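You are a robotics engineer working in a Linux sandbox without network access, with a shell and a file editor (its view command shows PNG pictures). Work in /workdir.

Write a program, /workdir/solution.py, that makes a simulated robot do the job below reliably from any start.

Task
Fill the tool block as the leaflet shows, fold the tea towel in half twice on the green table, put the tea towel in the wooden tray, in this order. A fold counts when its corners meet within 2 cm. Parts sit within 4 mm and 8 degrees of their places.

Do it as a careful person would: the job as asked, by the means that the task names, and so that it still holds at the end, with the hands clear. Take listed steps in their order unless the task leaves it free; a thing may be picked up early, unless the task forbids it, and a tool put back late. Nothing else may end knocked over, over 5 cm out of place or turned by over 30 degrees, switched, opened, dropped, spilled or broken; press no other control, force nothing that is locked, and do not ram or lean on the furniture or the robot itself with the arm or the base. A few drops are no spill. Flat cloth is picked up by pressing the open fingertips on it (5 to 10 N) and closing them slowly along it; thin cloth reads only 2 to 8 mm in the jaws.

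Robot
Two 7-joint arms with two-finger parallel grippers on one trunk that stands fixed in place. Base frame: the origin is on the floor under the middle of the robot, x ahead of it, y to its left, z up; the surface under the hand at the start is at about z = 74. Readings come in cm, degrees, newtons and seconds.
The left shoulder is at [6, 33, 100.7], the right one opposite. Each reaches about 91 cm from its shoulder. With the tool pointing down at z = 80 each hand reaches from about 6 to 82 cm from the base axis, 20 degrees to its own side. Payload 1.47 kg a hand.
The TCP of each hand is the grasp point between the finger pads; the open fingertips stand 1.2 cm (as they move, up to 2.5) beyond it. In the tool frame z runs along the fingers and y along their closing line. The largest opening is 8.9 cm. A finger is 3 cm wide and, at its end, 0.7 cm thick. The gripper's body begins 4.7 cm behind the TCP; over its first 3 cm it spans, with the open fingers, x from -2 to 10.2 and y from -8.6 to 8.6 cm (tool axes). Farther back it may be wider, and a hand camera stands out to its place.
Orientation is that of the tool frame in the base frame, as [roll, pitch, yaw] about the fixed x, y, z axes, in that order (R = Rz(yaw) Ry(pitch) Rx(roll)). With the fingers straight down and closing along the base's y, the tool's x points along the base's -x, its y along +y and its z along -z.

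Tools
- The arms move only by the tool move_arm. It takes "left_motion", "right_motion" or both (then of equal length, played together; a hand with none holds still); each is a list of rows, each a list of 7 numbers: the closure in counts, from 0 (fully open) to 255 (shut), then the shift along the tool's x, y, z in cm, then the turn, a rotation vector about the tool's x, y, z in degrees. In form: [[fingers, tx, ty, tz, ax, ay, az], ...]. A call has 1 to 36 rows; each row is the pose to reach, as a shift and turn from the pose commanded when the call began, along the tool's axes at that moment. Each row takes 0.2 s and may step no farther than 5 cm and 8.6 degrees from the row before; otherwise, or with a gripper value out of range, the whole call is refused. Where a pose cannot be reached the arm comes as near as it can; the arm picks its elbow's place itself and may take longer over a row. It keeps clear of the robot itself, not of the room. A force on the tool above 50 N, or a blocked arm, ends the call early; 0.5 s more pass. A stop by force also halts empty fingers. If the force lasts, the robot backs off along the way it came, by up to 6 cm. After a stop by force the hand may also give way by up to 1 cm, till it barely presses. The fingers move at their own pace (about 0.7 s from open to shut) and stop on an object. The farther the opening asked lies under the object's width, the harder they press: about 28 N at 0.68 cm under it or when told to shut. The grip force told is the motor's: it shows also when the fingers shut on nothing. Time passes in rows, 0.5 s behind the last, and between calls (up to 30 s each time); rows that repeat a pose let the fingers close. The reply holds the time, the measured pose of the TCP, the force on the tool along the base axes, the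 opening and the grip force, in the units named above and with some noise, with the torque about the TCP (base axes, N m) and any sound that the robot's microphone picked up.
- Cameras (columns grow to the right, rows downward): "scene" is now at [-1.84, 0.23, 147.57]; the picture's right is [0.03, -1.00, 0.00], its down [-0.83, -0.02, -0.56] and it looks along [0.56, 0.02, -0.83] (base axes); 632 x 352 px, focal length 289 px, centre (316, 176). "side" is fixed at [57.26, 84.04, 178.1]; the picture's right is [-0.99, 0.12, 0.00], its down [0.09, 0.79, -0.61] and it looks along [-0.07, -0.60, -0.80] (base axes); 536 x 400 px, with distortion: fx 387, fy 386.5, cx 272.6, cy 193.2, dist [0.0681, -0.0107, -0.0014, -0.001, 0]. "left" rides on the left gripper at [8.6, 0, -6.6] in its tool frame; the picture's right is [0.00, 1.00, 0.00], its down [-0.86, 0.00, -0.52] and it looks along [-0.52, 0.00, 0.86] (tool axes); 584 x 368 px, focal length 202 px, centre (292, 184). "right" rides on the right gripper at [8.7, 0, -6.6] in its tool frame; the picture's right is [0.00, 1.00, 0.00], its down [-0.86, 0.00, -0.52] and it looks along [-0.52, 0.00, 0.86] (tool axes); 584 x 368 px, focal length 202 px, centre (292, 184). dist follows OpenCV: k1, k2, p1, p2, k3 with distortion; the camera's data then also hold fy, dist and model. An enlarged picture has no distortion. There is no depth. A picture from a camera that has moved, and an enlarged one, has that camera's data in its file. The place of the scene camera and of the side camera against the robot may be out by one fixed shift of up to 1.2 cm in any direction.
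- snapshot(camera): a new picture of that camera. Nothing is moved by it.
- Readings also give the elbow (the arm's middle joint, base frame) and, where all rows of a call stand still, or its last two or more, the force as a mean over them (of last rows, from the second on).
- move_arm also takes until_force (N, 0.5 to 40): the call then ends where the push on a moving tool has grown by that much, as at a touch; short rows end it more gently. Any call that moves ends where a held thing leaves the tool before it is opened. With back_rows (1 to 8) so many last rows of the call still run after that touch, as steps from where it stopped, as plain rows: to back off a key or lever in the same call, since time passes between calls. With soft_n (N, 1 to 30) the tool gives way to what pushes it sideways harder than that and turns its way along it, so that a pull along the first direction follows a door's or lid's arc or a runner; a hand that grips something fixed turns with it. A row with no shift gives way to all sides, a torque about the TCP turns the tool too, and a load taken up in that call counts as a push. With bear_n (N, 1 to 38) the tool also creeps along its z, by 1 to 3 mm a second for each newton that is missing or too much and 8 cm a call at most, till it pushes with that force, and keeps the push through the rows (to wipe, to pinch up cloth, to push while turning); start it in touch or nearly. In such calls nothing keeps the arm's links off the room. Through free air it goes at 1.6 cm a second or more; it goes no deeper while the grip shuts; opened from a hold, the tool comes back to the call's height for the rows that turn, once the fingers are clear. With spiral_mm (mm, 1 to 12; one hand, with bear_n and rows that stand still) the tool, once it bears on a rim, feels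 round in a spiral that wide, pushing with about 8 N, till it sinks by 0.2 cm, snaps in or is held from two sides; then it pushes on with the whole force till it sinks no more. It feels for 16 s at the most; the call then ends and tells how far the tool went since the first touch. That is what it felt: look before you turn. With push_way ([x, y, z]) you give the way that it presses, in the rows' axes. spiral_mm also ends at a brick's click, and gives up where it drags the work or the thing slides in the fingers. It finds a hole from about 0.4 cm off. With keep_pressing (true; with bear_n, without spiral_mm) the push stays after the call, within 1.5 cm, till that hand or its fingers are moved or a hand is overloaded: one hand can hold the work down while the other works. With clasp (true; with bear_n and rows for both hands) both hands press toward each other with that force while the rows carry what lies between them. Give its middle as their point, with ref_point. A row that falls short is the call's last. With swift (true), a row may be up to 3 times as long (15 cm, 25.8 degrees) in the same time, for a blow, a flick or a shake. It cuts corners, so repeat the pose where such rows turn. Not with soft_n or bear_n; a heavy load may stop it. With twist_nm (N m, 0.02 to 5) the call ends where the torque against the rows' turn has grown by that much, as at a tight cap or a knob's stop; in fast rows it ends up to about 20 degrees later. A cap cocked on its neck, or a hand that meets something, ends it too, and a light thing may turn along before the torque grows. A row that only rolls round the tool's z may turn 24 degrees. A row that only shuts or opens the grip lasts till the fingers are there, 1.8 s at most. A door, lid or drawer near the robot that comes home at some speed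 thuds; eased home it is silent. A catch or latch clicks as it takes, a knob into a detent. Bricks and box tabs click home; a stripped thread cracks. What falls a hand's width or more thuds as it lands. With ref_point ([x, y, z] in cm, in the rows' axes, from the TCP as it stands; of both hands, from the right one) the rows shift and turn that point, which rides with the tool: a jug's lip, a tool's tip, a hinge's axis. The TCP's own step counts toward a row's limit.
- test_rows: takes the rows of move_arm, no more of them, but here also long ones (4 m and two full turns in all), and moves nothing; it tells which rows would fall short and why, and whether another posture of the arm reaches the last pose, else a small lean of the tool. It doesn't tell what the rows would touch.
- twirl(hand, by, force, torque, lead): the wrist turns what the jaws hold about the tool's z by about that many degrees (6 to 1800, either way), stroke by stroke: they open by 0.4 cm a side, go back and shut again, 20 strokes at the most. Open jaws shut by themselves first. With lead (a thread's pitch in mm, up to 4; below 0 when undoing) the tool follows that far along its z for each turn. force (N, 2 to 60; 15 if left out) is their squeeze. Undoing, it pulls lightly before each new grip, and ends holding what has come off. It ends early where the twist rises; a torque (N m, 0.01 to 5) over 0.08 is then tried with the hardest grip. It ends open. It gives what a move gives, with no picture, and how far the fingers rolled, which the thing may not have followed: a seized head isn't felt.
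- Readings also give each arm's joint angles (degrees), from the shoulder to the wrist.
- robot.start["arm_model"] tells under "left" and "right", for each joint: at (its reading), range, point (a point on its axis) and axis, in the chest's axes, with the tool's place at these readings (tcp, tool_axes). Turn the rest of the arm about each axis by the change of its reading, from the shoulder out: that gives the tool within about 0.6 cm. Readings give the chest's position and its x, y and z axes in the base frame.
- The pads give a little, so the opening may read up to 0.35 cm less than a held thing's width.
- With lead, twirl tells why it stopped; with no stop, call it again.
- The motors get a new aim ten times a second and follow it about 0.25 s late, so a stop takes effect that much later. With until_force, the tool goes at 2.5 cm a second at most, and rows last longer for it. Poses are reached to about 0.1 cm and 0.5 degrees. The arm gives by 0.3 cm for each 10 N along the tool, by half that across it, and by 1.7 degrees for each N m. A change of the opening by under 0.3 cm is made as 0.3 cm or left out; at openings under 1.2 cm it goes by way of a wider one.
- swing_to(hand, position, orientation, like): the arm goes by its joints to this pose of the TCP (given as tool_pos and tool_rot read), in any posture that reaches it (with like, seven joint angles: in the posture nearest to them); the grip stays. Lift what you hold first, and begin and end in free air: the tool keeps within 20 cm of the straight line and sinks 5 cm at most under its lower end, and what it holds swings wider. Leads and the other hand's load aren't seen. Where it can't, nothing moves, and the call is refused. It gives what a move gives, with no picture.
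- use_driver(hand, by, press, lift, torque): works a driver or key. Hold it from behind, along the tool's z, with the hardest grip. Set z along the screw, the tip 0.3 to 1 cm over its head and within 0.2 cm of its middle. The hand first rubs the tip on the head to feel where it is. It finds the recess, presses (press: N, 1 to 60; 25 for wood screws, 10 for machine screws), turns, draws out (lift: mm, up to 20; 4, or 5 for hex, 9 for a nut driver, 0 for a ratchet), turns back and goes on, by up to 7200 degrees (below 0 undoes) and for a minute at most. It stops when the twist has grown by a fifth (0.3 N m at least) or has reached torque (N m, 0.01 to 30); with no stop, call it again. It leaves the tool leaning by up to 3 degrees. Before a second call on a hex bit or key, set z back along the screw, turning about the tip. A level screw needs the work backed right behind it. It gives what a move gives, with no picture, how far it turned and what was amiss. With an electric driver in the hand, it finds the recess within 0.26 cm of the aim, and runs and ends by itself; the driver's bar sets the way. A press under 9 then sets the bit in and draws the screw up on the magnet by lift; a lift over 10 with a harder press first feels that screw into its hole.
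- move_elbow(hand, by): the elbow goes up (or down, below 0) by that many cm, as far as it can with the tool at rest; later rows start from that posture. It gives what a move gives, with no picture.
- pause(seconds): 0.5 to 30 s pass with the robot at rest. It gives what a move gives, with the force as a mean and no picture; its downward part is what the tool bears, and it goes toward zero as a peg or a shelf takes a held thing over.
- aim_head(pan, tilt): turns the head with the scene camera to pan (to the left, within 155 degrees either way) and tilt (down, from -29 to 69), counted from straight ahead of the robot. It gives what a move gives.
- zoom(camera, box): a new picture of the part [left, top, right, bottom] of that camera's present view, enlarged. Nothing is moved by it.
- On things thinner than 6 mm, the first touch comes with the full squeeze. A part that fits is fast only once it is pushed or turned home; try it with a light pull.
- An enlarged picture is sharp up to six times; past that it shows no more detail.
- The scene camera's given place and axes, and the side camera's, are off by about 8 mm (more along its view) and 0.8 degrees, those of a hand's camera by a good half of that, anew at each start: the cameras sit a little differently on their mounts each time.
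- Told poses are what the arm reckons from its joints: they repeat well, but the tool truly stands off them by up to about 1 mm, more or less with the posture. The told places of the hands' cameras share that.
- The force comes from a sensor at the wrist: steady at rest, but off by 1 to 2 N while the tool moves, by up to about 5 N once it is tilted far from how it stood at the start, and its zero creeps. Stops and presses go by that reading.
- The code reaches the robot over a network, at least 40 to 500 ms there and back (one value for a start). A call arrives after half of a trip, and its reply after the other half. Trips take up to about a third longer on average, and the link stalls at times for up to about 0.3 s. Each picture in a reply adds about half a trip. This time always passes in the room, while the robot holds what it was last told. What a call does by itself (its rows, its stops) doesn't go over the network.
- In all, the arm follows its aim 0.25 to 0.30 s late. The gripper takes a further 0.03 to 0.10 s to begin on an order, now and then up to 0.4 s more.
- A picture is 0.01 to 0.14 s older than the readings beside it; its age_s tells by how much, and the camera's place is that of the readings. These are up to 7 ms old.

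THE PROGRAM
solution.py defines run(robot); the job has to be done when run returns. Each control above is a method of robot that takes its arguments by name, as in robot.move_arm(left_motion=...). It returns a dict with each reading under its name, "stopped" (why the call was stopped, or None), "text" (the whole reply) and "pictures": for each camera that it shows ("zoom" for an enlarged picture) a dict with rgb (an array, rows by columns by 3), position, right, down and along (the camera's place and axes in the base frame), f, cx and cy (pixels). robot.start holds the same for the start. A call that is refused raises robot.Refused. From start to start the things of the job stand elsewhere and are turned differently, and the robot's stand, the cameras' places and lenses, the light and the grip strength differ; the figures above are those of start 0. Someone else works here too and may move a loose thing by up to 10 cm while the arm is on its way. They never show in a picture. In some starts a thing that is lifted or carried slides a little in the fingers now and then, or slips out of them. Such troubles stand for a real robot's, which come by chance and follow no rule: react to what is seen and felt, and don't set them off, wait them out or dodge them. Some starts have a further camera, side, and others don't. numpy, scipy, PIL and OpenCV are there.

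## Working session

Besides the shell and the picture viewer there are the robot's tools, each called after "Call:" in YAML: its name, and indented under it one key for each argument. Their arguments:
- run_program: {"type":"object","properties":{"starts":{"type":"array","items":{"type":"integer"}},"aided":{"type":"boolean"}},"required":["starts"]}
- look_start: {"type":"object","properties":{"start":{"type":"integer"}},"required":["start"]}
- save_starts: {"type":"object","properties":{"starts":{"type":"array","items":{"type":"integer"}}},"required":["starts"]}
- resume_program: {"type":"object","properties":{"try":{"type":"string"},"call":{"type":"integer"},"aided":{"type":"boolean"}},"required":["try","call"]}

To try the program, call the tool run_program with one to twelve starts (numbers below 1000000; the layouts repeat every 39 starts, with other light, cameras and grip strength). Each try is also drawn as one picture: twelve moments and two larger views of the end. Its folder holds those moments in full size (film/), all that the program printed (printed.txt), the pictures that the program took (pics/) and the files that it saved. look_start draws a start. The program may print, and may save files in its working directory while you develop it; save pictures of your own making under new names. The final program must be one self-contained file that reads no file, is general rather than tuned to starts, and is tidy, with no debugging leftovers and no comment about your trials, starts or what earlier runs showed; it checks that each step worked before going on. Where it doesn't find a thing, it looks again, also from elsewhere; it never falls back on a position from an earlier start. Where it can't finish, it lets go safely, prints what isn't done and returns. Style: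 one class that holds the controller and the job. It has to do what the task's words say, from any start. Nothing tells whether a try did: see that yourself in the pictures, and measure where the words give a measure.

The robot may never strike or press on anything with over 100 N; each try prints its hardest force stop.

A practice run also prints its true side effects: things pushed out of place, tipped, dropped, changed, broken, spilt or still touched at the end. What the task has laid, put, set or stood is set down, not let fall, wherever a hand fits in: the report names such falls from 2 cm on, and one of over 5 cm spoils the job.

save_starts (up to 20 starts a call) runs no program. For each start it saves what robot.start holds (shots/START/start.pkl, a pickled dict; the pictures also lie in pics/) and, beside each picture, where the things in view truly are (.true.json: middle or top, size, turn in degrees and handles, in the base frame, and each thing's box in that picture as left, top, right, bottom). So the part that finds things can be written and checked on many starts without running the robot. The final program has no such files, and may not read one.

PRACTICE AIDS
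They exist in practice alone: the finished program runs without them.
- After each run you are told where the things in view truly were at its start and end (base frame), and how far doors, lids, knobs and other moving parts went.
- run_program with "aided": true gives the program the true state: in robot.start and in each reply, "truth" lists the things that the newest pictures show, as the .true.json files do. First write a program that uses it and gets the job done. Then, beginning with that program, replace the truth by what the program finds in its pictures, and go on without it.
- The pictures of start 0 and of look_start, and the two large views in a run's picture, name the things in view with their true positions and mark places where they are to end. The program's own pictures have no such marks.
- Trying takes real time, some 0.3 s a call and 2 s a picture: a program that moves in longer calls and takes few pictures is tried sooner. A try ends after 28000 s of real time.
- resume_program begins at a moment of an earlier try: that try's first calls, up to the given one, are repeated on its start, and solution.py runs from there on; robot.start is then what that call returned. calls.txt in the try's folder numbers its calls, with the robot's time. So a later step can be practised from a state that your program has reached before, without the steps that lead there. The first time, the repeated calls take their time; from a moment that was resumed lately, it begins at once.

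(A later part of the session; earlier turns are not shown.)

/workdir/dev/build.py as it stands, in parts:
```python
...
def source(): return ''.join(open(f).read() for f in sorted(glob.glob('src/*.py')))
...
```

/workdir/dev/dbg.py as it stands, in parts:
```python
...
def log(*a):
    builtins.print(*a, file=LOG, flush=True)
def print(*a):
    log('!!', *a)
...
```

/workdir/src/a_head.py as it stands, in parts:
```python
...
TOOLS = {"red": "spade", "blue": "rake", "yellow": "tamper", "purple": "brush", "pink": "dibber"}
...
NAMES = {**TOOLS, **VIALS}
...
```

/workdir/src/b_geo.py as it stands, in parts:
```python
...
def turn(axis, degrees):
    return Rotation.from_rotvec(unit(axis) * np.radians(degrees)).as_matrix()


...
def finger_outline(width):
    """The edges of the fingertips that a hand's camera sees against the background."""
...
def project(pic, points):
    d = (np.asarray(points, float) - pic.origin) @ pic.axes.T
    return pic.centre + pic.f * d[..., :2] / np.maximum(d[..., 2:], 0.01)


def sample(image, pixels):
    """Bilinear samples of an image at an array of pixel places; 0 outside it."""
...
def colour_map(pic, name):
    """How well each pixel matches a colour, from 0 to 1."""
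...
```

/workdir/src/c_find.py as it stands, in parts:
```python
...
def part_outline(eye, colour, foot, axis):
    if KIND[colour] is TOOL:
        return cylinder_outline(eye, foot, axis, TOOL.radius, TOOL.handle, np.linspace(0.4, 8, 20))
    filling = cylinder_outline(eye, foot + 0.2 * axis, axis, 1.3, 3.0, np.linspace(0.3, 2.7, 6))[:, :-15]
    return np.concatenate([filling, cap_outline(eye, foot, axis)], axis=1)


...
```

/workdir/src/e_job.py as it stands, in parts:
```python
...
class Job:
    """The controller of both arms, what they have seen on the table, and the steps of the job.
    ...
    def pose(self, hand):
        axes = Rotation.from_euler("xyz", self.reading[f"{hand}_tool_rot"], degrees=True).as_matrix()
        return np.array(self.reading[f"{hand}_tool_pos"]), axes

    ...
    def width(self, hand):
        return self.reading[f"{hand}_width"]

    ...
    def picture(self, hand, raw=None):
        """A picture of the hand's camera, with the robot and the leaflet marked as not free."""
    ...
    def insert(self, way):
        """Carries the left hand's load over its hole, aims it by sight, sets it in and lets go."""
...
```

```bash
cd /workdir; wc runs/010_start*/log.txt; head -c 9000 runs/010_start0/log.txt; tail -3 runs/010_start0/log.txt
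```

```text
  242  3609 18746 runs/010_start0/log.txt
  229  3238 17020 runs/010_start1/log.txt
  471  6847 35766 total
[10 p3 t16]  swing right [-1.  0.  0.  0.  0. -0. -0.]
[17 p6 t29] mounts [ 0.09  0.17  0.93  0.03 -0.03 -0.23] [ 0.34 -0.03 -0.72 -0.    0.02 -0.09] missing []
[17 p6 t29] pick pink left  yaw 77 lean -35 open 2.8
[20 p6 t36]  swing left [-0.  1. -1.  0.  1. -1. -1.]
[22 p7 t39]  hover err [-0.14  0.02  0.05] yaw 167.0 tilt 90
   [25] stopped: stopped in row 9 (left hand): the force on the tool changed by as much as was asked; the commanded pose now lies on the row's line, as far along as the tool got
   [29] truth moved little dibber [50.5, 32.6, 74.7] -> [50.5, 32.6, 77.3] 168.0 90
[31 p8 t57]  load [ 0.   -0.06 -0.18] 1.3 err [-0.02 -0.08  0.07] yaw 88.0 tilt 1
[31 p8 t57]  block True [-0.03  0.01 -0.63  0.02]
[33 p9 t61]  load [ 0.3   0.02 -0.38] 3.9 err [ 0.08 -0.05  0.03] yaw 88.0 tilt 2
[33 p9 t61]  block True [-0.   -0.01 -0.66 -0.01]
   [35] stopped: stopped in row 5 (left hand): the force on the tool changed by as much as was asked; the commanded pose now lies on the row's line, as far along as the tool got
!! Trying again: the dibber didn't go into its hole.
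   [37] truth moved folded yellow t-shirt [51.5, 76.8, 77.1] -> [51.8, 77.2, 75.0] -91.0 0
   [38] truth moved folded yellow t-shirt [51.8, 77.2, 75.0] -> [51.5, 76.8, 77.1] -89.0 0
   [38] truth moved folded yellow t-shirt [51.5, 76.8, 77.1] -> [51.8, 77.2, 75.0] -91.0 0
[38 p10 t72]  load [-0.13  0.13 -0.22] 4.7 err [-0.06  0.26 -0.53] yaw -180.0 tilt 85
   [39] truth moved folded yellow t-shirt [51.8, 77.2, 75.0] -> [51.5, 76.8, 77.1] -89.0 0
   [39] truth moved folded yellow t-shirt [51.5, 76.8, 77.1] -> [51.8, 77.2, 75.0] -91.0 0
   [39] stopped: stopped in row 13 (left hand): the force on the tool changed by as much as was asked; the commanded pose now lies on the row's line, as far along as the tool go
[39 p10 t76]  let go at [-8.19 -1.9   0.09]
   [40] truth moved folded yellow t-shirt [51.8, 77.2, 75.0] -> [51.5, 76.8, 77.1] -89.0 0
   [40] truth moved folded yellow t-shirt [51.5, 76.8, 77.1] -> [51.8, 77.2, 75.0] -91.0 0
   [41] truth moved folded yellow t-shirt [51.8, 77.2, 75.0] -> [51.5, 76.8, 77.1] -89.0 0
   [41] truth moved folded yellow t-shirt [51.5, 76.8, 77.1] -> [51.8, 77.2, 75.0] -91.0 0
[41 p10 t80] pick pink left  yaw 90 lean -47 open 3.4
   [42] truth moved folded yellow t-shirt [51.8, 77.2, 75.0] -> [51.5, 76.8, 77.1] -89.0 0
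   [42] truth moved folded yellow t-shirt [51.5, 76.8, 77.1] -> [51.8, 77.2, 75.0] -91.0 0
   [43] truth moved folded yellow t-shirt [51.8, 77.2, 75.0] -> [51.5, 76.8, 77.1] -89.0 0
   [43] truth moved folded yellow t-shirt [51.5, 76.8, 77.1] -> [51.8, 77.2, 75.0] -91.0 0
   [44] truth moved folded yellow t-shirt [51.8, 77.2, 75.0] -> [51.5, 76.8, 77.1] -89.0 0
   [44] truth moved folded yellow t-shirt [51.5, 76.8, 77.1] -> [51.8, 77.2, 75.0] -91.0 0
[44 p11 t83]  hover err [-0.06  0.02  0.05] yaw 180.0 tilt 90
   [45] truth moved folded yellow t-shirt [51.8, 77.2, 75.0] -> [51.5, 76.8, 77.1] -89.0 0
   [45] truth moved folded yellow t-shirt [51.5, 76.8, 77.1] -> [51.8, 77.2, 75.0] -91.0 0
   [46] truth moved folded yellow t-shirt [51.8, 77.2, 75.0] -> [51.5, 76.8, 77.1] -89.0 0
   [46] truth moved folded yellow t-shirt [51.5, 76.8, 77.1] -> [51.8, 77.2, 75.0] -91.0 0
   [47] truth moved folded yellow t-shirt [51.8, 77.2, 75.0] -> [51.5, 76.8, 77.1] -89.0 0
   [47] truth moved folded yellow t-shirt [51.5, 76.8, 77.1] -> [51.8, 77.2, 75.0] -91.0 0
   [47] stopped: stopped in row 9 (left hand): the force on the tool changed by as much as was asked; the commanded pose now lies on the row's line, as far along as the tool got
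   [48] truth moved folded yellow t-shirt [51.8, 77.2, 75.0] -> [51.5, 76.8, 77.1] -89.0 0
   [48] truth moved folded yellow t-shirt [51.5, 76.8, 77.1] -> [51.8, 77.2, 75.0] -91.0 0
   [49] truth moved folded yellow t-shirt [51.8, 77.2, 75.0] -> [51.5, 76.8, 77.1] -89.0 0
   [49] truth moved folded yellow t-shirt [51.5, 76.8, 77.1] -> [51.8, 77.2, 75.0] -91.0 0
   [50] truth moved folded yellow t-shirt [51.8, 77.2, 75.0] -> [51.5, 76.8, 77.1] -89.0 0
   [50] truth moved folded yellow t-shirt [51.5, 76.8, 77.1] -> [51.8, 77.2, 75.0] -91.0 0
   [51] truth moved little dibber [48.9, 48.5, 74.7] -> [49.0, 48.5, 77.2] -180.0 90
   [51] truth moved folded yellow t-shirt [51.8, 77.2, 75.0] -> [51.5, 76.8, 77.1] -89.0 0
   [51] truth moved folded yellow t-shirt [51.5, 76.8, 77.1] -> [51.8, 77.2, 75.0] -91.0 0
[53 p12 t102]  load [-0.02 -0.07  0.03] -1.1 err [-0.09 -0.13  0.02] yaw 88.0 tilt 1
[53 p12 t102]  block True [-0.03 -0.02 -0.6  -0.02]
[55 p13 t106]  load [-0.09 -0.05  0.02] -0.1 err [-0.06 -0.12 -0.  ] yaw 88.0 tilt 1
[55 p13 t106]  block True [ 0.02 -0.03 -0.61 -0.  ]
   [57] truth moved folded yellow t-shirt [51.8, 77.2, 75.0] -> [51.5, 76.8, 77.1] -89.0 0
   [57] stopped: stopped in row 16 (left hand): the force on the tool changed by as much as was asked; the commanded pose now lies on the row's line, as far along as the tool go
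[57 p13 t112]  let go at [ 0.07 -0.03  0.03]
[60 p14 t116]  seated True err [0.03 0.04 0.  ] yaw 88.0 tilt 0 dyaw -1
[60 p14 t116] pick yellow left  yaw 89 lean -47 open 3.4
[63 p15 t123]  hover err [-0.15  0.03  0.05] yaw -180.0 tilt 90
   [66] stopped: stopped in row 9 (left hand): the force on the tool changed by as much as was asked; the commanded pose now lies on the row's line, as far along as the tool got
   [70] truth moved little tamper [45.2, 33.1, 74.7] -> [45.1, 33.1, 77.3] -180.0 90
[72 p16 t143]  load [-0.06 -0.01  0.1 ] -1.8 err [-0.18 -0.01 -0.03] yaw 88.0 tilt 0
[72 p16 t143]  block True [ 0.01 -0.02 -0.55 -0.  ]
[74 p17 t146]  load [ 0.01 -0.   -0.07] 2.2 err [ 0.09 -0.02  0.03] yaw 88.0 tilt 2
[74 p17 t146]  block True [ 0.03  0.01 -0.5  -0.01]
[76 p18 t149]  load [ 0.04 -0.02 -0.08] 1.6 err [ 0.19 -0.04  0.07] yaw 88.0 tilt 0
[76 p18 t149]  block True [ 0.01 -0.02 -0.54  0.01]
   [78] stopped: stopped in row 16 (left hand): the force on the tool changed by as much as was asked; the commanded pose now lies on the row's line, as far along as the tool go
[78 p18 t155]  let go at [ 0.07 -0.03  0.03]
[81 p19 t159]  seated True err [-0.04 -0.05 -0.  ] yaw 88.0 tilt 0 dyaw -1
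[81 p19 t159] pick red left  yaw 96 lean -47 open 3.4
[84 p20 t166]  hover err [-0.14 -0.02  0.05] yaw -174.0 tilt 90
   [87] stopped: stopped in row 8 (left hand): the force on the tool changed by as much as was asked; the commanded pose now lies on the row's line, as far along as the tool got
   [91] truth moved little spade [40.9, 30.8, 74.7] -> [40.9, 30.7, 77.3] -173.0 90
[93 p21 t185]  load [-0.14 -0.1  -0.02] -1.7 err [-0.18 -0.1   0.02] yaw 89.0 tilt 1
[93 p21 t185]  block True [ 0.02  0.01 -0.53 -0.  ]
[95 p22 t189]  load [0.09 0.05 0.04] 0.9 err [-0.11 -0.01  0.06] yaw 88.0 tilt 2
[95 p22 t189]  block True [ 0.04  0.   -0.53  0.03]
   [97] stopped: stopped in row 16 (left hand): the force on the tool changed by as much as was asked; the commanded pose now lies on the row's line, as far along as the tool go
[97 p22 t195]  let go at [0.07 0.01 0.01]
[100 p23 t198]  seated True err [ 0.04 -0.02 -0.  ] yaw 89.0 tilt 0 dyaw 0
[100 p23 t198] pick purple left  yaw 89 lean -47 open 3.4
[103 p24 t206]  hover err [-0.08  0.03  0.05] yaw 179.0 tilt 90
   [106] stopped: stopped in row 8 (left hand): the force on the tool changed by as much as was asked; the commanded pose now lies on the row's line, as far along as the tool got
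   [110] truth moved little brush [35.2, 31.6, 74.7] -> [35.2, 31.7, 77.2] 180.0 90
[112 p25 t224]  load [-0.01 -0.07  0.03] -0.6 err [-0.07 -0.11 -0.  ] yaw 88.0 tilt 1
[112 p25 t224]  block True [-0.05 -0.01 -0.61 -0.03]
[114 p26 t228]  load [ 0.03 -0.   -0.1 ] 1.9 err [ 0.07 -0.04  0.03] yaw 88.0 tilt 1
[114 p26 t228]  block True [-0.02 -0.02 -0.63 -0.02]
   [116] stopped: stopped in row 16 (left hand): the force on the tool changed by as much as was asked; the commanded pose now lies on the row's line, as far along as the tool go
[116 p26 t235]  let go at [ 0.06 -0.    0.04]
[119 p27 t238]  seated True err [-0.04 -0.04  0.  ] yaw 88.0 tilt 0 dyaw -1
[119 p27 t238] pick blue left  yaw 90 lean -47 open 3.4
[122 p28 t245]  hover err [-0.12  0.04  0.05] yaw -180.0 tilt 90
   [125] stopped: stopped in row 8 (left hand): the force on the tool changed by as much as was asked; the commanded pose now lies on the row's line, as far along as the tool got
   [129] truth moved little rake [29.3, 25.2, 74.7] -> [29.3, 25.2, 77.3] -178.0 90
[131 p29 t264]  load [-0.05 -0.09  0.07] -0.8 err [-0.07 -0.07  0.03] yaw 88.0 tilt 1
[131 p29 t264]  block True [-0.    0.01 -0.6   0.01]
[133 p30 t268]  load [ 0.04  0.02 -0.01] 1.0 err [ 0.01 -0.04 -0.02] yaw 88.0 tilt 1
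[133 p30 t268]  block True [ 0.01  0.01 -0.63 -0.01]
   [135] stopped: stopped in row 16 (left hand): the force on the tool changed by as much as was asked; the commanded pose now lies on the row's line, as far along as the tool go
[135 p30 t274]  let go at [ 0.06  0.03 -0.04]
[138 p31 t277]  seated True err [ 0.03 -0.0RuntimeError: the block isn't filled

[363 p88 t726] END real 1030 cpu 70
```

```bash
cd /workdir && cat > dev/lg.sh <<'E'
#!/bin/bash
# compact log view: lg.sh dir [from-call] [to-call]
grep -v -e t-shirt -e 'as much as was asked' $1/log.txt | awk -v a=${2:-0} -v b=${3:-99999} '{ if (match($0,/\[[0-9]+/)==1 || match($0,/^   \[[0-9]+/)==1) { s=$0; sub(/^ *\[/,"",s); n=s+0 } if (n>=a && n<=b) print }' | sed -E 's/ +/ /g; s/\[ /[/g; s/ \]/]/g; s/ p[0-9]+ t[0-9]+\]/]/; s/truth moved/TM/; s/little //; s/([ \[-])0\./\1./g'
E
chmod +x dev/lg.sh; dev/lg.sh runs/010_start0 138 | head -c 8000
```

```text
[138] seated True err [.03 -.01 -.] yaw 88.0 tilt 0 dyaw -1
[138] pick brown left yaw -15 lean 0 open 4.9
[142] hover err [-.04 . .] yaw -86.0 tilt 0
 [147] TM bark vial [64.5, 16.7, 77.0] -> [64.5, 16.7, 79.5] -86.0 0
[149] load [.05 -.04 -.03] -.2 err [-.1 .03 .04] yaw -73.0 tilt 0
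[149] block True [-.01 -.01 -.57 .]
[151] load [. . .] .0 err [-.19 -.01 -.01] yaw -72.0 tilt 0
[151] block True [-.01 . -.56 -.01]
[153] let go at [-.01 . .04]
[156] seated True err [-.11 -.05 .] yaw -73.0 tilt 0 
[156] pick grey left yaw -23 lean 0 open 4.9
!! Trying again: the gravel vial isn't where it was seen.
[162] pick grey left yaw -24 lean 0 open 4.9
!! Trying again: the gravel vial isn't where it was seen.
[168] pick grey left yaw -24 lean 0 open 4.9
!! Trying again: the gravel vial isn't where it was seen.
[174] pick grey left yaw -24 lean 0 open 4.9
!! Trying again: the gravel vial isn't where it was seen.
[180] pick grey left yaw -24 lean 0 open 4.9
!! Trying again: the gravel vial isn't where it was seen.
[186] pick grey left yaw -24 lean 0 open 4.9
!! Trying again: the gravel vial isn't where it was seen.
[192] pick grey left yaw -24 lean 0 open 4.9
!! Trying again: the gravel vial isn't where it was seen.
[198] pick grey left yaw -24 lean 0 open 4.9
[201] hover err [-.08 .06 .] yaw 146.0 tilt 0
 [206] TM gravel vial [66.4, 6.8, 77.0] -> [66.3, 6.9, 79.5] 146.0 0
[208] load [. . .] .0 err [-.08 .01 -.06] yaw 168.0 tilt 0
[208] block True [.06 -.02 -.59 -.07]
[210] load [. . .] .0 err [-.02 . -.06] yaw 168.0 tilt 0
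[210] block True [.07 .03 -.57 -.08]
!! Trying again: the gravel vial didn't go into its hole.
[215] load [. . .] .0 err [-.03 .03 -.04] yaw 168.0 tilt 0
[215] block True [.07 .02 -.57 -.07]
[217] load [. . .] .0 err [-.07 -. .02] yaw 168.0 tilt 0
[217] block True [.09 .04 -.55 -.07]
!! Trying again: the gravel vial didn't go into its hole.
[222] load [. . .] .0 err [-.07 . .02] yaw 168.0 tilt 0
[222] block True [.06 -. -.58 -.08]
[224] load [. . .] .0 err [-.12 -.02 -.02] yaw 168.0 tilt 0
[224] block True [.09 . -.56 -.08]
!! Trying again: the gravel vial didn't go into its hole.
[229] load [. . .] .0 err [-.06 . -.02] yaw 168.0 tilt 0
[229] block True [.06 .01 -.58 -.08]
[231] load [. . .] .0 err [-.04 .05 -.01] yaw 168.0 tilt 0
[231] block True [.08 .02 -.56 -.08]
!! Trying again: the gravel vial didn't go into its hole.
[236] load [. . .] .0 err [-.04 .06 .02] yaw 168.0 tilt 0
[236] block True [.06 .01 -.57 -.04]
[238] load [. . .] .0 err [-.01 -.01 .02] yaw 168.0 tilt 0
[238] block True [.06 .01 -.56 -.08]
!! Trying again: the gravel vial didn't go into its hole.
[243] load [. . .] .0 err [-.12 .02 -.02] yaw 168.0 tilt 0
[243] block True [.05 .01 -.54 -.07]
[245] load [. . .] .0 err [-.05 -.02 -.05] yaw 168.0 tilt 0
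[245] block True [.09 .03 -.51 -.08]
!! Trying again: the gravel vial didn't go into its hole.
[250] load [. . .] .0 err [-.07 .01 .01] yaw 168.0 tilt 0
[250] block True [.05 -.02 -.56 -.05]
[252] load [. . .] .0 err [-.11 .02 -.] yaw 168.0 tilt 0
[252] block True [.1 .02 -.54 -.09]
[254] let go at [-.01 .06 .]
[257] seated False err [-.01 -.02 .] yaw 168.0 tilt 0 
!! Trying again: the gravel vial doesn't stand in its hole.
[260] pick grey left yaw -19 lean 15 open 3.8
[263] swing left [-1. -1. . -. 1. 1. -1.]
!! Trying again: the gravel vial isn't where it was seen.
[279] pick black left yaw -34 lean 15 open 4.9
[282] hover err [-.04 .04 .] yaw -148.0 tilt 0
 [287] TM charcoal vial [67.6, -9.2, 77.0] -> [67.6, -9.2, 79.5] -148.0 0
[290] load [-.13 .15 .04] .5 err [-.11 -.07 -.03] yaw 65.0 tilt 0
[290] block True [-.09 -.14 -.6 -.01]
[292] load [. . .] .0 err [-.11 -.17 -.] yaw 63.0 tilt 1
[292] block True [-.14 -.13 -.66 -.01]
[294] let go at [.06 -.03 .]
[297] seated True err [-.09 -.14 .] yaw 62.0 tilt 0 
[297] pick white left aside yaw 1 lean 48 open 4.3
[300] swing left [2. 2. -2. . -6. -1. 5.]
[302] hover err [-.08 .02 .] yaw 20.0 tilt 0
 [307] TM chalk vial [84.6, 5.7, 77.0] -> [84.6, 5.7, 79.4] 20.0 0
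[309] load [-.02 -.01 .06] -.6 err [-.06 .05 -.05] yaw 31.0 tilt 0
[310] let go at [71.1 10.98 73.97]
[312] pick white left yaw -19 lean 0 open 4.9
[315] swing left [-6. -. 6. . -. -. .]
[317] hover err [-.05 -.06 .] yaw 31.0 tilt 0
 [322] TM chalk vial [71.1, 10.9, 77.0] -> [71.1, 11.0, 79.5] 31.0 0
[324] load [. . .] .0 err [-.05 -.04 -.04] yaw 46.0 tilt 0
[324] block True [-.03 -.02 -.6 -.01]
[326] load [. . .] .0 err [. .05 -.02] yaw 46.0 tilt 0
[326] block True [-.01 -.02 -.59 .01]
[328] let go at [.08 .03 .]
[331] seated True err [-.07 -.04 .] yaw 46.0 tilt 0 
[331] pick orange left aside yaw -25 lean 40 open 4.9
[334] swing left [-. . . -. -. -. .]
[336] hover err [-.06 .03 .] yaw 166.0 tilt 0
 [341] TM sand vial [83.1, -2.7, 77.0] -> [83.0, -2.7, 79.5] 166.0 0
[343] load [-.1 -.04 .08] -1.1 err [-.11 -.01 .04] yaw 167.0 tilt 0
[344] let go at [69.18 4.92 73.98]
[346] pick orange left yaw -24 lean 0 open 4.9
[349] hover err [-.07 -.05 .] yaw 167.0 tilt 0
 [354] TM sand vial [69.2, 4.9, 77.0] -> [69.1, 4.9, 79.5] 166.0 0
[356] load [-.02 -.01 .02] -.5 err [-.04 -. .01] yaw -174.0 tilt 0
[356] block True [.01 .01 .18 -.04]
[358] load [. . .] .0 err [-.07 -.06 -.07] yaw -175.0 tilt 0
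[358] block True [.03 -. .18 -.07]
[360] let go at [-. .04 -.02]
[363] seated True err [-.02 -.03 .] yaw -175.0 tilt 0 
!! Trying again: no part that is due can be taken.
!! Trying again: no part that is due can be taken.
!! Trying again: no part that is due can be taken.
!! Trying again: no part that is due can be taken.
!! Trying again: no part that is due can be taken.
Traceback (most recent call last):
 File "solution.py", line 1477, in run
 MAIN(job)
 ~~~~^^^^^
 File "solution.py", line 1482, in MAIN
 def MAIN(job): job.run()
 ~~~~~~~^^
 File "solution.py", line 1389, in run
 self.fill_block()
 ~~~~~~~~~~~~~~~^^
 File "solution.py", line 1370, in fill_block
 raise RuntimeError("the block isn't filled")
RuntimeError: the block isn't filled

[363] END real 1030 cpu 70
```

```bash
cd /workdir && dev/lg.sh runs/010_start1 | grep -v -e 'block True' -e '^ File' | head -c 7000; sed -n '208,214p' runs/010_start0/calls.txt | cut -c1-300; cat runs/010_start0/printed.txt | tail -5 | cut -c1-400
```

```text
!! Leaving out a viewpoint: the right hand has no clear way.
[14] mounts [-.02 .38 -.82 .01 .03 .05] [-.18 -.04 .48 -.02 -.03 .11] missing []
[14] pick yellow left yaw 90 lean -47 open 2.3
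[17] swing left [-1. 2. -. . 2. -1. -1.]
[19] hover err [.14 .16 .05] yaw -180.0 tilt 90
 [26] TM tamper [45.4, 33.1, 74.7] -> [45.5, 33.1, 77.2] 179.0 90
[29] load [-.04 .04 .3] -2.2 err [-.07 .09 -.07] yaw 91.0 tilt 0
[31] load [.05 . -.03] 1.0 err [-. .11 -.16] yaw 91.0 tilt 2
[33] let go at [.05 -.01 -.13]
[36] seated True err [.06 .13 -.] yaw 91.0 tilt 0 dyaw 1
[36] pick pink left yaw 78 lean -47 open 3.4
[39] hover err [.11 .13 .05] yaw 167.0 tilt 90
 [46] TM dibber [50.1, 26.7, 74.7] -> [50.0, 26.6, 77.2] 167.0 90
[49] load [-.02 .07 .29] -2.8 err [-.17 .13 -.06] yaw 90.0 tilt 0
[51] load [-.02 .03 .] -1.8 err [-.4 .14 -.04] yaw 91.0 tilt 3
[53] let go at [-.02 -.03 .53]
[56] seated True err [.1 .13 .] yaw 92.0 tilt 0 dyaw 2
[56] pick red left yaw 81 lean -47 open 3.4
!! Trying again: the spade isn't where it was seen.
[62] pick red left yaw 81 lean -47 open 3.4
[65] hover err [.09 .16 .05] yaw 171.0 tilt 90
 [72] TM spade [40.7, 29.3, 74.7] -> [40.7, 29.3, 77.2] 171.0 90
[74] load [-.04 .07 .3] -1.0 err [.08 .13 -.08] yaw 91.0 tilt 0
[76] load [.06 -. -.01] .2 err [.07 .13 -.13] yaw 91.0 tilt 1
[78] let go at [.07 -.05 -.13]
[81] seated True err [.11 .21 -.] yaw 91.0 tilt 0 dyaw 1
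[81] pick purple left yaw 90 lean -47 open 2.8
[83] hover err [.16 .13 .05] yaw -180.0 tilt 90
 [90] TM brush [36.2, 31.4, 74.7] -> [36.3, 31.4, 77.2] 179.0 90
[92] load [-.03 .04 .28] -3.5 err [-.26 .04 -.16] yaw 91.0 tilt 1
[94] load [-.01 .01 .01] -2.1 err [-.48 .02 -.13] yaw 91.0 tilt 4
 [97] TM tool block [61.5, 37.5, 76.0] -> [62.8, 37.5, 79.8] -101.0 9
 [97] TM spade [64.0, 46.8, 82.4] -> [67.3, 47.4, 84.6] 79.0 12
 [97] TM tamper [64.0, 37.5, 81.9] -> [65.5, 38.1, 85.6] 80.0 11
 [97] TM dibber [64.1, 28.1, 82.3] -> [63.7, 29.1, 87.4] 80.0 11
!! Trying again: the brush didn't go into its hole.
 [98] TM tool block [62.8, 37.5, 79.8] -> [63.1, 37.6, 81.7] -106.0 10
 [98] TM spade [67.3, 47.4, 84.6] -> [68.3, 47.2, 86.4] 75.0 13
 [98] TM tamper [65.5, 38.1, 85.6] -> [65.8, 38.1, 87.6] 76.0 12
 [98] TM dibber [63.7, 29.1, 87.4] -> [63.3, 29.3, 89.6] 75.0 12
[99] load [. . .] .0 err [-.4 .07 -.1] yaw 90.0 tilt 2
[99] block False [-1.65 -.02 376.61 -.08]
!! Trying again: the block isn't in sight.
[101] load [. . .] .0 err [-.46 .09 -.08] yaw 90.0 tilt 2
[101] block False [-1.65 -.02 375.61 -.08]
!! Trying again: the block isn't in sight.
[103] load [. . .] .0 err [-.46 .09 -.01] yaw 90.0 tilt 2
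[103] block False [-1.65 .08 375.61 -.08]
!! Trying again: the block isn't in sight.
[105] load [. . .] .0 err [-.41 .02 -.09] yaw 90.0 tilt 2
[105] block False [-1.65 .18 374.61 -.08]
!! Trying again: the block isn't in sight.
[107] load [. . .] .0 err [-.47 .03 -.09] yaw 90.0 tilt 2
[107] block False [-1.55 .18 373.61 -.08]
!! Trying again: the block isn't in sight.
[109] load [. . .] .0 err [-.44 .07 -.1] yaw 90.0 tilt 2
[109] block False [-1.55 .38 372.61 -.08]
!! Trying again: the block isn't in sight.
[111] load [. . .] .0 err [-.43 .08 -.03] yaw 90.0 tilt 2
[111] block False [-1.45 .48 371.61 -.08]
!! Trying again: the block isn't in sight.
[113] load [. . .] .0 err [-.47 .06 -.07] yaw 90.0 tilt 2
[113] block False [-1.35 .48 370.61 -.08]
!! Trying again: the block isn't in sight.
[115] load [-.76 -.09 .62] -6.5 err [-.29 .01 -.11] yaw 90.0 tilt 2
[115] block False [-1.35 .68 369.61 -.08]
!! Trying again: the block isn't in sight.
 [116] TM tool block [62.8, 36.9, 79.8] -> [62.6, 36.5, 76.0] -97.0 0
 [116] TM spade [65.9, 47.7, 83.7] -> [66.3, 45.5, 82.4] 61.0 0
 [116] TM tamper [64.6, 38.5, 85.8] -> [65.1, 36.1, 81.9] 61.0 0
 [116] TM dibber [63.3, 29.6, 88.7] -> [64.1, 26.8, 82.3] 61.0 0
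[117] load [.34 -.02 -.21] 1.3 err [-.57 -.07 -.13] yaw 90.0 tilt 8
[119] load [.02 .04 -.04] -.7 err [-.67 .09 -.14] yaw 83.0 tilt 7
 [122] TM tool block [62.6, 36.5, 76.0] -> [62.9, 36.2, 79.3] -100.0 10
 [122] TM spade [66.3, 45.5, 82.4] -> [67.5, 46.2, 83.9] 57.0 12
 [122] TM tamper [65.1, 36.1, 81.9] -> [65.9, 37.2, 85.0] 57.0 15
 [122] TM dibber [64.0, 26.8, 82.3] -> [64.4, 28.0, 87.0] 57.0 14
!! Trying again: the brush didn't go into its hole.
 [123] TM tool block [62.9, 36.2, 79.3] -> [63.3, 36.3, 81.3] -103.0 11
 [123] TM spade [67.5, 46.2, 83.9] -> [68.2, 46.2, 85.8] 54.0 14
 [123] TM tamper [65.9, 37.2, 85.0] -> [66.3, 37.2, 87.1] 53.0 16
 [123] TM dibber [64.4, 28.0, 87.0] -> [64.2, 28.2, 89.2] 54.0 15
[124] load [. . .] .0 err [-.62 .07 -.08] yaw 83.0 tilt 4
[124] block False [-.73 .29 366.63 -.07]
!! Trying again: the block isn't in sight.
[126] load [. . .] .0 err [-.63 .06 -.07] yaw 83.0 tilt 4
[126] block False [-.73 .39 366.63 -.07]
!! Trying again: the block isn't in sight.
[128] load [. . .] .0 err [-.62 .06 -.] yaw 83.0 tilt 4
[128] block False [-.63 .69 364.63 -.07]
!! Trying again: the block isn't in sight.
[130] load [. . .] .0 err [-.66 .14 -.09] yaw 82.0 tilt 4
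[130] block False [-.53 .69 363.63 -.07]
!! Trying again: the block isn't in sight.
[132] load [-.58 . .48] -4.9 err [-.52 .06 -.16] yaw 83.0 tilt 4
[132] block False [-.33 .99 361.63 -.07]
!! Trying again: the block isn't in sight.
 [133] TM tool block [62.9, 35.6, 79.9] -> [62.5, 35.1, 76.0] -99.0 0
 [133] TM spade [66.3, 46.6, 83.4] -> [66.6, 43.9, 82.4] 57.0 0
 [133] TM tamper [65.3, 37.6, 85.7] -> [65.1, 34.5, 81.9] 58.0 1
 [133] TM dibber [64.0, 28.5, 88.9] -> [63.8, 13.3, 75.7] 12.0 99
 [134] TM dibber [63.8, 13.3, 75.7] -> [66.0, 13.4, 74.8] 174.0 90
[134] load [.12 .02 -.06] -.9 err [-.8 .12 -.1] yaw 83.0 tilt 7
[136] load [.01 -.01 -.06] -.6 err [-.83 .22 -.06] yaw 80.0 tilt 9
!! Trying again: the brush didn't go into its hole.
[141] load [-.12 .07 .05] -2.5 err [-1.06 .28 -.04] yaw 80.0 tilt 8
[143] load [.04 -.04 -.13] -1.1 err [-1.31 .23 .06] yaw 80.0 tilt 10
[145] load [.06 -.01 -.16] -.3 err [-1.41 .26 .19] yaw 79.0 tilt 12
!! Trying again: the brush didn't go into its hole.
[151] load [-.02 -.12 .] 1.9 err [.15 .25 1.14] yaw -180.0 tilt 103
[152] let go at [-13.09 1.05 1.35]
[154] pick purple left yaw 90 lean -47 open 3.4
[157] swing left [-. 1. -1. -. 1. -. -1.]
[159] hover err [.05 .17 .05] yaw -180.0 tilt 90
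 [166] TM brush [51.1, 38.1, 74.7] -> [51.0, 38.1, 77.3] -180.0 90
[169] load [.01 .09 .24] -1.4 err [-.04 .15 -.15] yaw 80.0 tilt 0
[171] load [-. -.03 .03] -.0 err [-.01 .13 -.14] yaw 80.0 tilt 1
[173] let go at [-.01 -.04 -.11]
[176] seated True err [.13 .2 .] yaw 80.0 tilt 0 dyaw 0
[176] pick blue left yaw 83 lean -47 open 3.4
[179] hover err [.11 .12 .05] yaw 173.0 tilt 90
 [186] TM rake [31.9, 28.1, 74.7] -> [31.9, 28.1, 77.3] 173.0 90
[188] load [.03 .12 .26] -2.2 err [-.12 .18 -.11] yaw 80.0 tilt 1
[190] load [-.08 -.02 .05] -1.7 err [-.29 .23 -.1] yaw 80.0 tilt 2
[192] let go at [-.03 .01 .16]
[195] seated True err [.05 .12 -.] yaw 80.0 tilt 0 dyaw 0
[195] pick white left yaw 68 lean 15 open 4.9
[199]208 415.9 s snapshot
209 419.4 s move_arm
210 419.6 s snapshot
211 421.9 s move_arm
212 423.8 s move_arm
213 425.5 s move_arm
214 427.1 s move_arm
```

```bash
cd /workdir && cat > dev/rec.py <<'E'
import sys,pickle
sys.path.insert(0,'/workdir/dev'); from build import source
exec(source())
np.set_printoptions(precision=2,suppress=True,linewidth=200)
LEN = dict(red=15.2, blue=14.2, yellow=14.2, purple=14.8, pink=15.0)
TNAME = {c: ('little ' + n if c in TOOLS else n) for c, n in NAMES.items()}
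def recs(d):
    R=pickle.load(open(f'runs/{d}/recs.pkl','rb')); return {(r['n'] if r['n']>2 else (r['n'],r['hand'])):r for r in R}
def job(d,r):
    i=int(d.split('start')[1])%39
    j=Job(Record(start=pickle.load(open(f'shots/{i}/start.pkl','rb')))); j.reading=r['reading']; j.mount[r['hand']]=r['mount']
    j.load=pickle.loads(r['load']); j.seen=pickle.loads(r['seen']); j.seated=r['seated']
    for k,v in r.get('extra',{}).items(): setattr(j,k,pickle.loads(v))
    raw={**r['raw'],'rgb':cv2.imdecode(r['raw']['rgb'],1)}; pic=j.picture(r['hand'],raw); pic.raw=raw['rgb']
    return j,pic
def true_part(r,c):
    t=r['truth'][TNAME[c]]
    if t['tilt']>45:
        u=turn(Z,t['yaw']-90)@X; return t['centre']-u*LEN.get(c,6)/2+Z*.05*(c in TOOLS),u
    return t['centre']-Z*LEN.get(c,6)/2,Z
def crop(pic,centre,half,k,marks=()):
    u,v=np.round(centre).astype(int); M=np.array([[k,0,k*(half-u)],[0,k,k*(half-v)]],float)
    im=cv2.warpAffine(pic.raw,M,(2*half*k,2*half*k),flags=cv2.INTER_CUBIC)
    for pts,col in marks:
        for p in project(pic,pts): cv2.circle(im,tuple(np.round((M@[*p,1])*16).astype(int)),16,col,-1,cv2.LINE_AA,4)
    return im
def show(ims,cols=3):
    h=max(i.shape[0] for i in ims); w=max(i.shape[1] for i in ims)
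    ims=[cv2.copyMakeBorder(i,0,h-i.shape[0],0,w-i.shape[1],0) for i in ims]; ims+=[0*ims[0]]*(-len(ims)%cols)
    cv2.imwrite('view/a.png',np.vstack([np.hstack(ims[i:i+cols]) for i in range(0,len(ims),cols)])[...,::-1])
E
cat > dev/t3.py <<'E'
from rec import *
ims=[]
for d,n,c in (('010_start0',63,'yellow'),('010_start1',19,'yellow'),('010_start0',159,'grey'),('010_start0',210,'grey'),('010_start1',94,'purple'),('010_start1',59,'red')):
    R=recs(d); n=min((k for k in R if isinstance(k,int)),key=lambda k:abs(k-n)); r=R[n]; j,pic=job(d,r); f,a=true_part(r,c)
    marks=[(part_outline(pic.origin,c,f,a)[0],(0,255,255))]
    p,Rr=j.pose('left'); marks.append((p+finger_outline(j.width('left'))[0]@Rr.T,(255,0,255)))
    ims.append(crop(pic,project(pic,f+a*3.5),75,3,marks))
    if c=='grey':
        px=project(pic,f+np.array([[0,0,6],[-1,0,5.4],[0,0,2]])); print([sample(m.astype(np.float32),px) for m in(pic.brightness,pic.saturation,colour_map(pic,c))])
show(ims)
E
python dev/t3.py
```

```text
[array([ 0.11,  0.22, -0.23], dtype=float32), array([0.02, 0.01, 0.05], dtype=float32), array([1.  , 1.  , 0.62], dtype=float32)]
[array([-0.01, -0.03,  0.02], dtype=float32), array([0.18, 0.2 , 0.19], dtype=float32), array([0., 0., 0.], dtype=float32)]
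```

View /workdir/view/a.png

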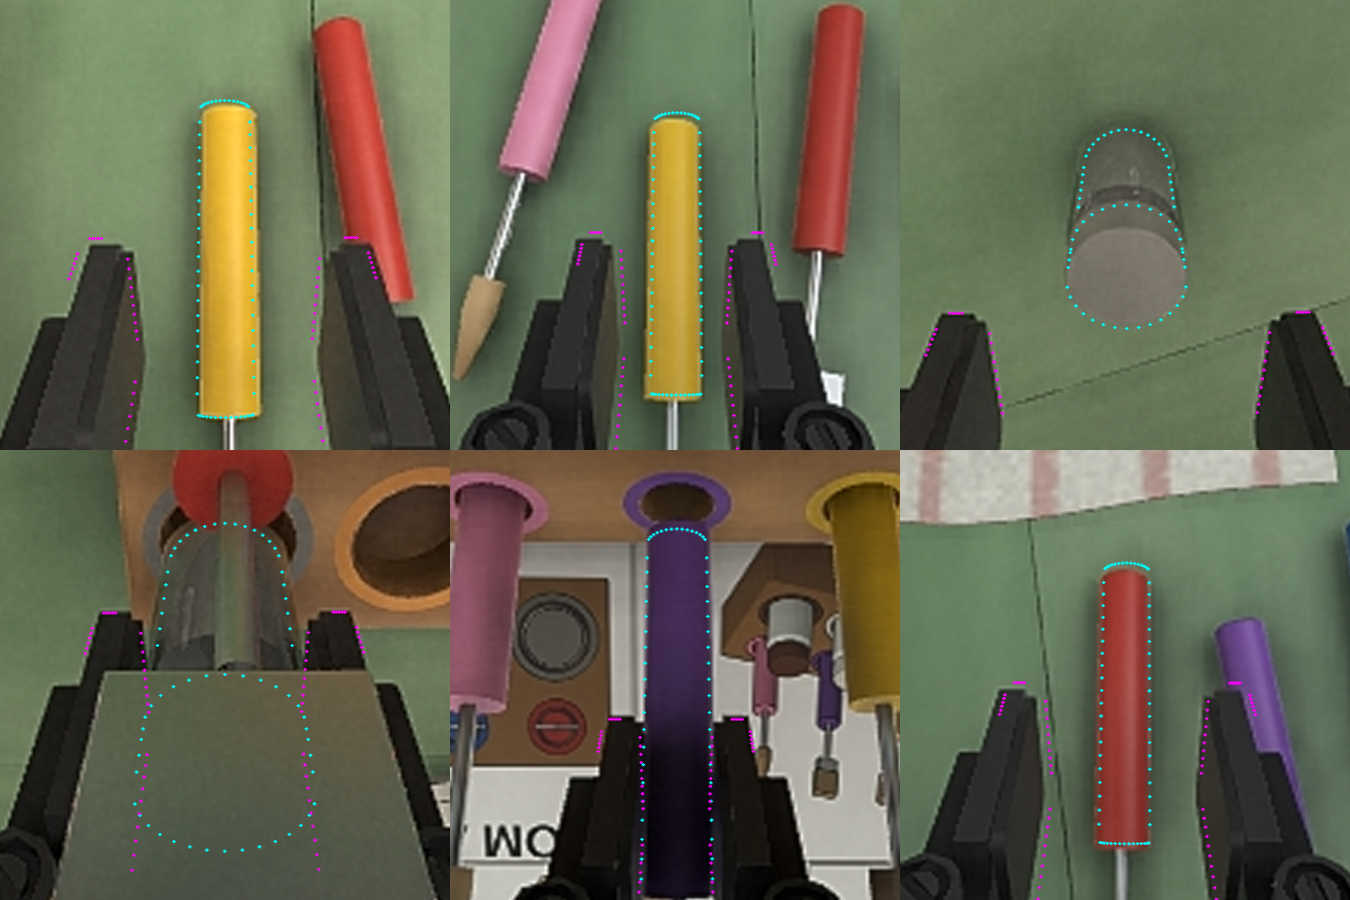

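```bash
cd /workdir && cat > dev/t3.py <<'E'
from rec import *
for d in ('010_start0','010_start1'):
  R=recs(d)
  for n,r in list(R.items())[6:15]+list(R.items())[31:35]:
    rd=r['reading']; h=r['hand']; p=np.array(rd[h+'_tool_pos']); A=Rotation.from_euler('xyz',rd[h+'_tool_rot'],degrees=True).as_matrix(); c=r['raw']
    ax=np.array([c['right'],c['down'],c['along']])@A
    print(n,(c['position']-p)@A,ax[0]*57.3,np.degrees(np.arctan2(ax[2,0],ax[2,2])).round(2),rd[h+'_tool_rot'],rd[h+'_width'],c.get('age_s'),c['f'])
print(c.keys())
E
python dev/t3.py
```

```text
31 [ 8.76 -0.05 -6.66] [ 0.02 57.3   0.01] -31.15 [179.9, 54.7, 178.6] 1.49 0.034 202.0
33 [ 8.78 -0.05 -6.61] [ 0.02 57.3   0.02] -31.17 [179.7, 56.4, 178.0] 1.49 0.03 202.0
38 [ 8.65  0.08 -6.48] [-0.01 57.3   0.03] -31.17 [179.9, -29.8, -90.0] 1.49 0.037 202.0
44 [ 8.63  0.07 -6.48] [-0.04 57.3   0.04] -31.18 [-179.6, -47.0, -90.2] 3.37 0.033 202.0
53 [ 8.81 -0.06 -6.58] [ 0.07 57.3  -0.02] -31.21 [179.9, 43.4, 178.6] 1.49 0.03 202.0
55 [ 8.75 -0.06 -6.57] [-0.01 57.3   0.09] -31.18 [180.0, 41.9, 178.3] 1.49 0.013 202.0
60 [ 8.77 -0.04 -6.6 ] [ 0.05 57.3   0.02] -31.13 [180.0, 42.0, 178.2] 2.77 0.03 202.0
63 [ 8.6   0.08 -6.51] [-0.01 57.3   0.03] -31.16 [179.9, -47.2, -90.1] 3.37 0.026 202.0
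72 [ 8.77 -0.07 -6.59] [ 0.05 57.3  -0.02] -31.13 [-179.8, 43.1, 178.4] 1.49 0.023 202.0
149 [ 8.73 -0.08 -6.53] [-0.02 57.3   0.  ] -31.18 [-179.9, 0.1, 178.3] 3.0 0.043 202.0
151 [ 8.75 -0.06 -6.53] [-0.02 57.3   0.  ] -31.18 [-179.9, -0.4, 178.8] 3.0 0.033 202.0
156 [ 8.79 -0.1  -6.49] [ 0.01 57.3  -0.  ] -31.18 [-179.9, -0.4, 178.3] 3.56 0.044 202.0
159 [ 8.72 -0.07 -6.51] [ 0.   57.3   0.08] -31.18 [179.7, 0.2, 156.8] 4.88 0.034 202.0
19 [ 8.52 -0.08 -6.61] [ 0.02 57.3   0.  ] -31.14 [-179.7, -47.0, -90.0] 2.28 0.037 202.0
29 [ 8.64  0.05 -6.5 ] [ 0.07 57.3  -0.04] -31.09 [179.9, 43.2, -179.6] 1.48 0.021 202.0
31 [ 8.65  0.06 -6.49] [ 0.03 57.3  -0.07] -31.1 [-179.9, 40.8, -179.2] 1.48 0.044 202.0
36 [ 8.65  0.07 -6.5 ] [ 0.07 57.3   0.  ] -31.11 [-179.9, 41.8, -179.2] 2.77 0.038 202.0
39 [ 8.52 -0.04 -6.6 ] [ 0.   57.3   0.01] -31.2 [-179.9, -46.9, -102.3] 3.34 0.029 202.0
49 [ 8.67  0.08 -6.5 ] [ 0.06 57.3  -0.06] -31.11 [-179.5, 43.2, -179.3] 1.48 0.031 202.0
51 [ 8.67  0.11 -6.5 ] [ 0.04 57.3   0.02] -31.11 [179.6, 40.3, -179.1] 1.48 0.045 202.0
56 [ 8.65  0.13 -6.49] [ 0.03 57.3   0.04] -31.15 [-180.0, 38.3, -179.3] 2.77 0.023 202.0
59 [ 8.52 -0.1  -6.63] [ 0.05 57.3  -0.01] -31.21 [-180.0, -47.0, -98.5] 3.34 0.022 202.0
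115 [ 8.61  0.05 -6.5 ] [-0.04 57.3  -0.04] -31.12 [179.9, 37.8, -179.3] 1.48 0.025 202.0
117 [ 8.64  0.05 -6.48] [-0.01 57.3  -0.01] -31.12 [179.9, 31.4, -179.4] 1.48 0.038 202.0
119 [ 8.64  0.09 -6.51] [-0.   57.3   0.03] -31.08 [-179.7, 32.5, 173.9] 1.48 0.041 202.0
124 [ 8.63  0.06 -6.51] [ 0.03 57.3  -0.01] -31.07 [179.8, 31.7, 173.5] 1.52 0.028 202.0
dict_keys(['position', 'right', 'down', 'along', 'f', 'cx', 'cy', 'age_s', 'rgb'])
```

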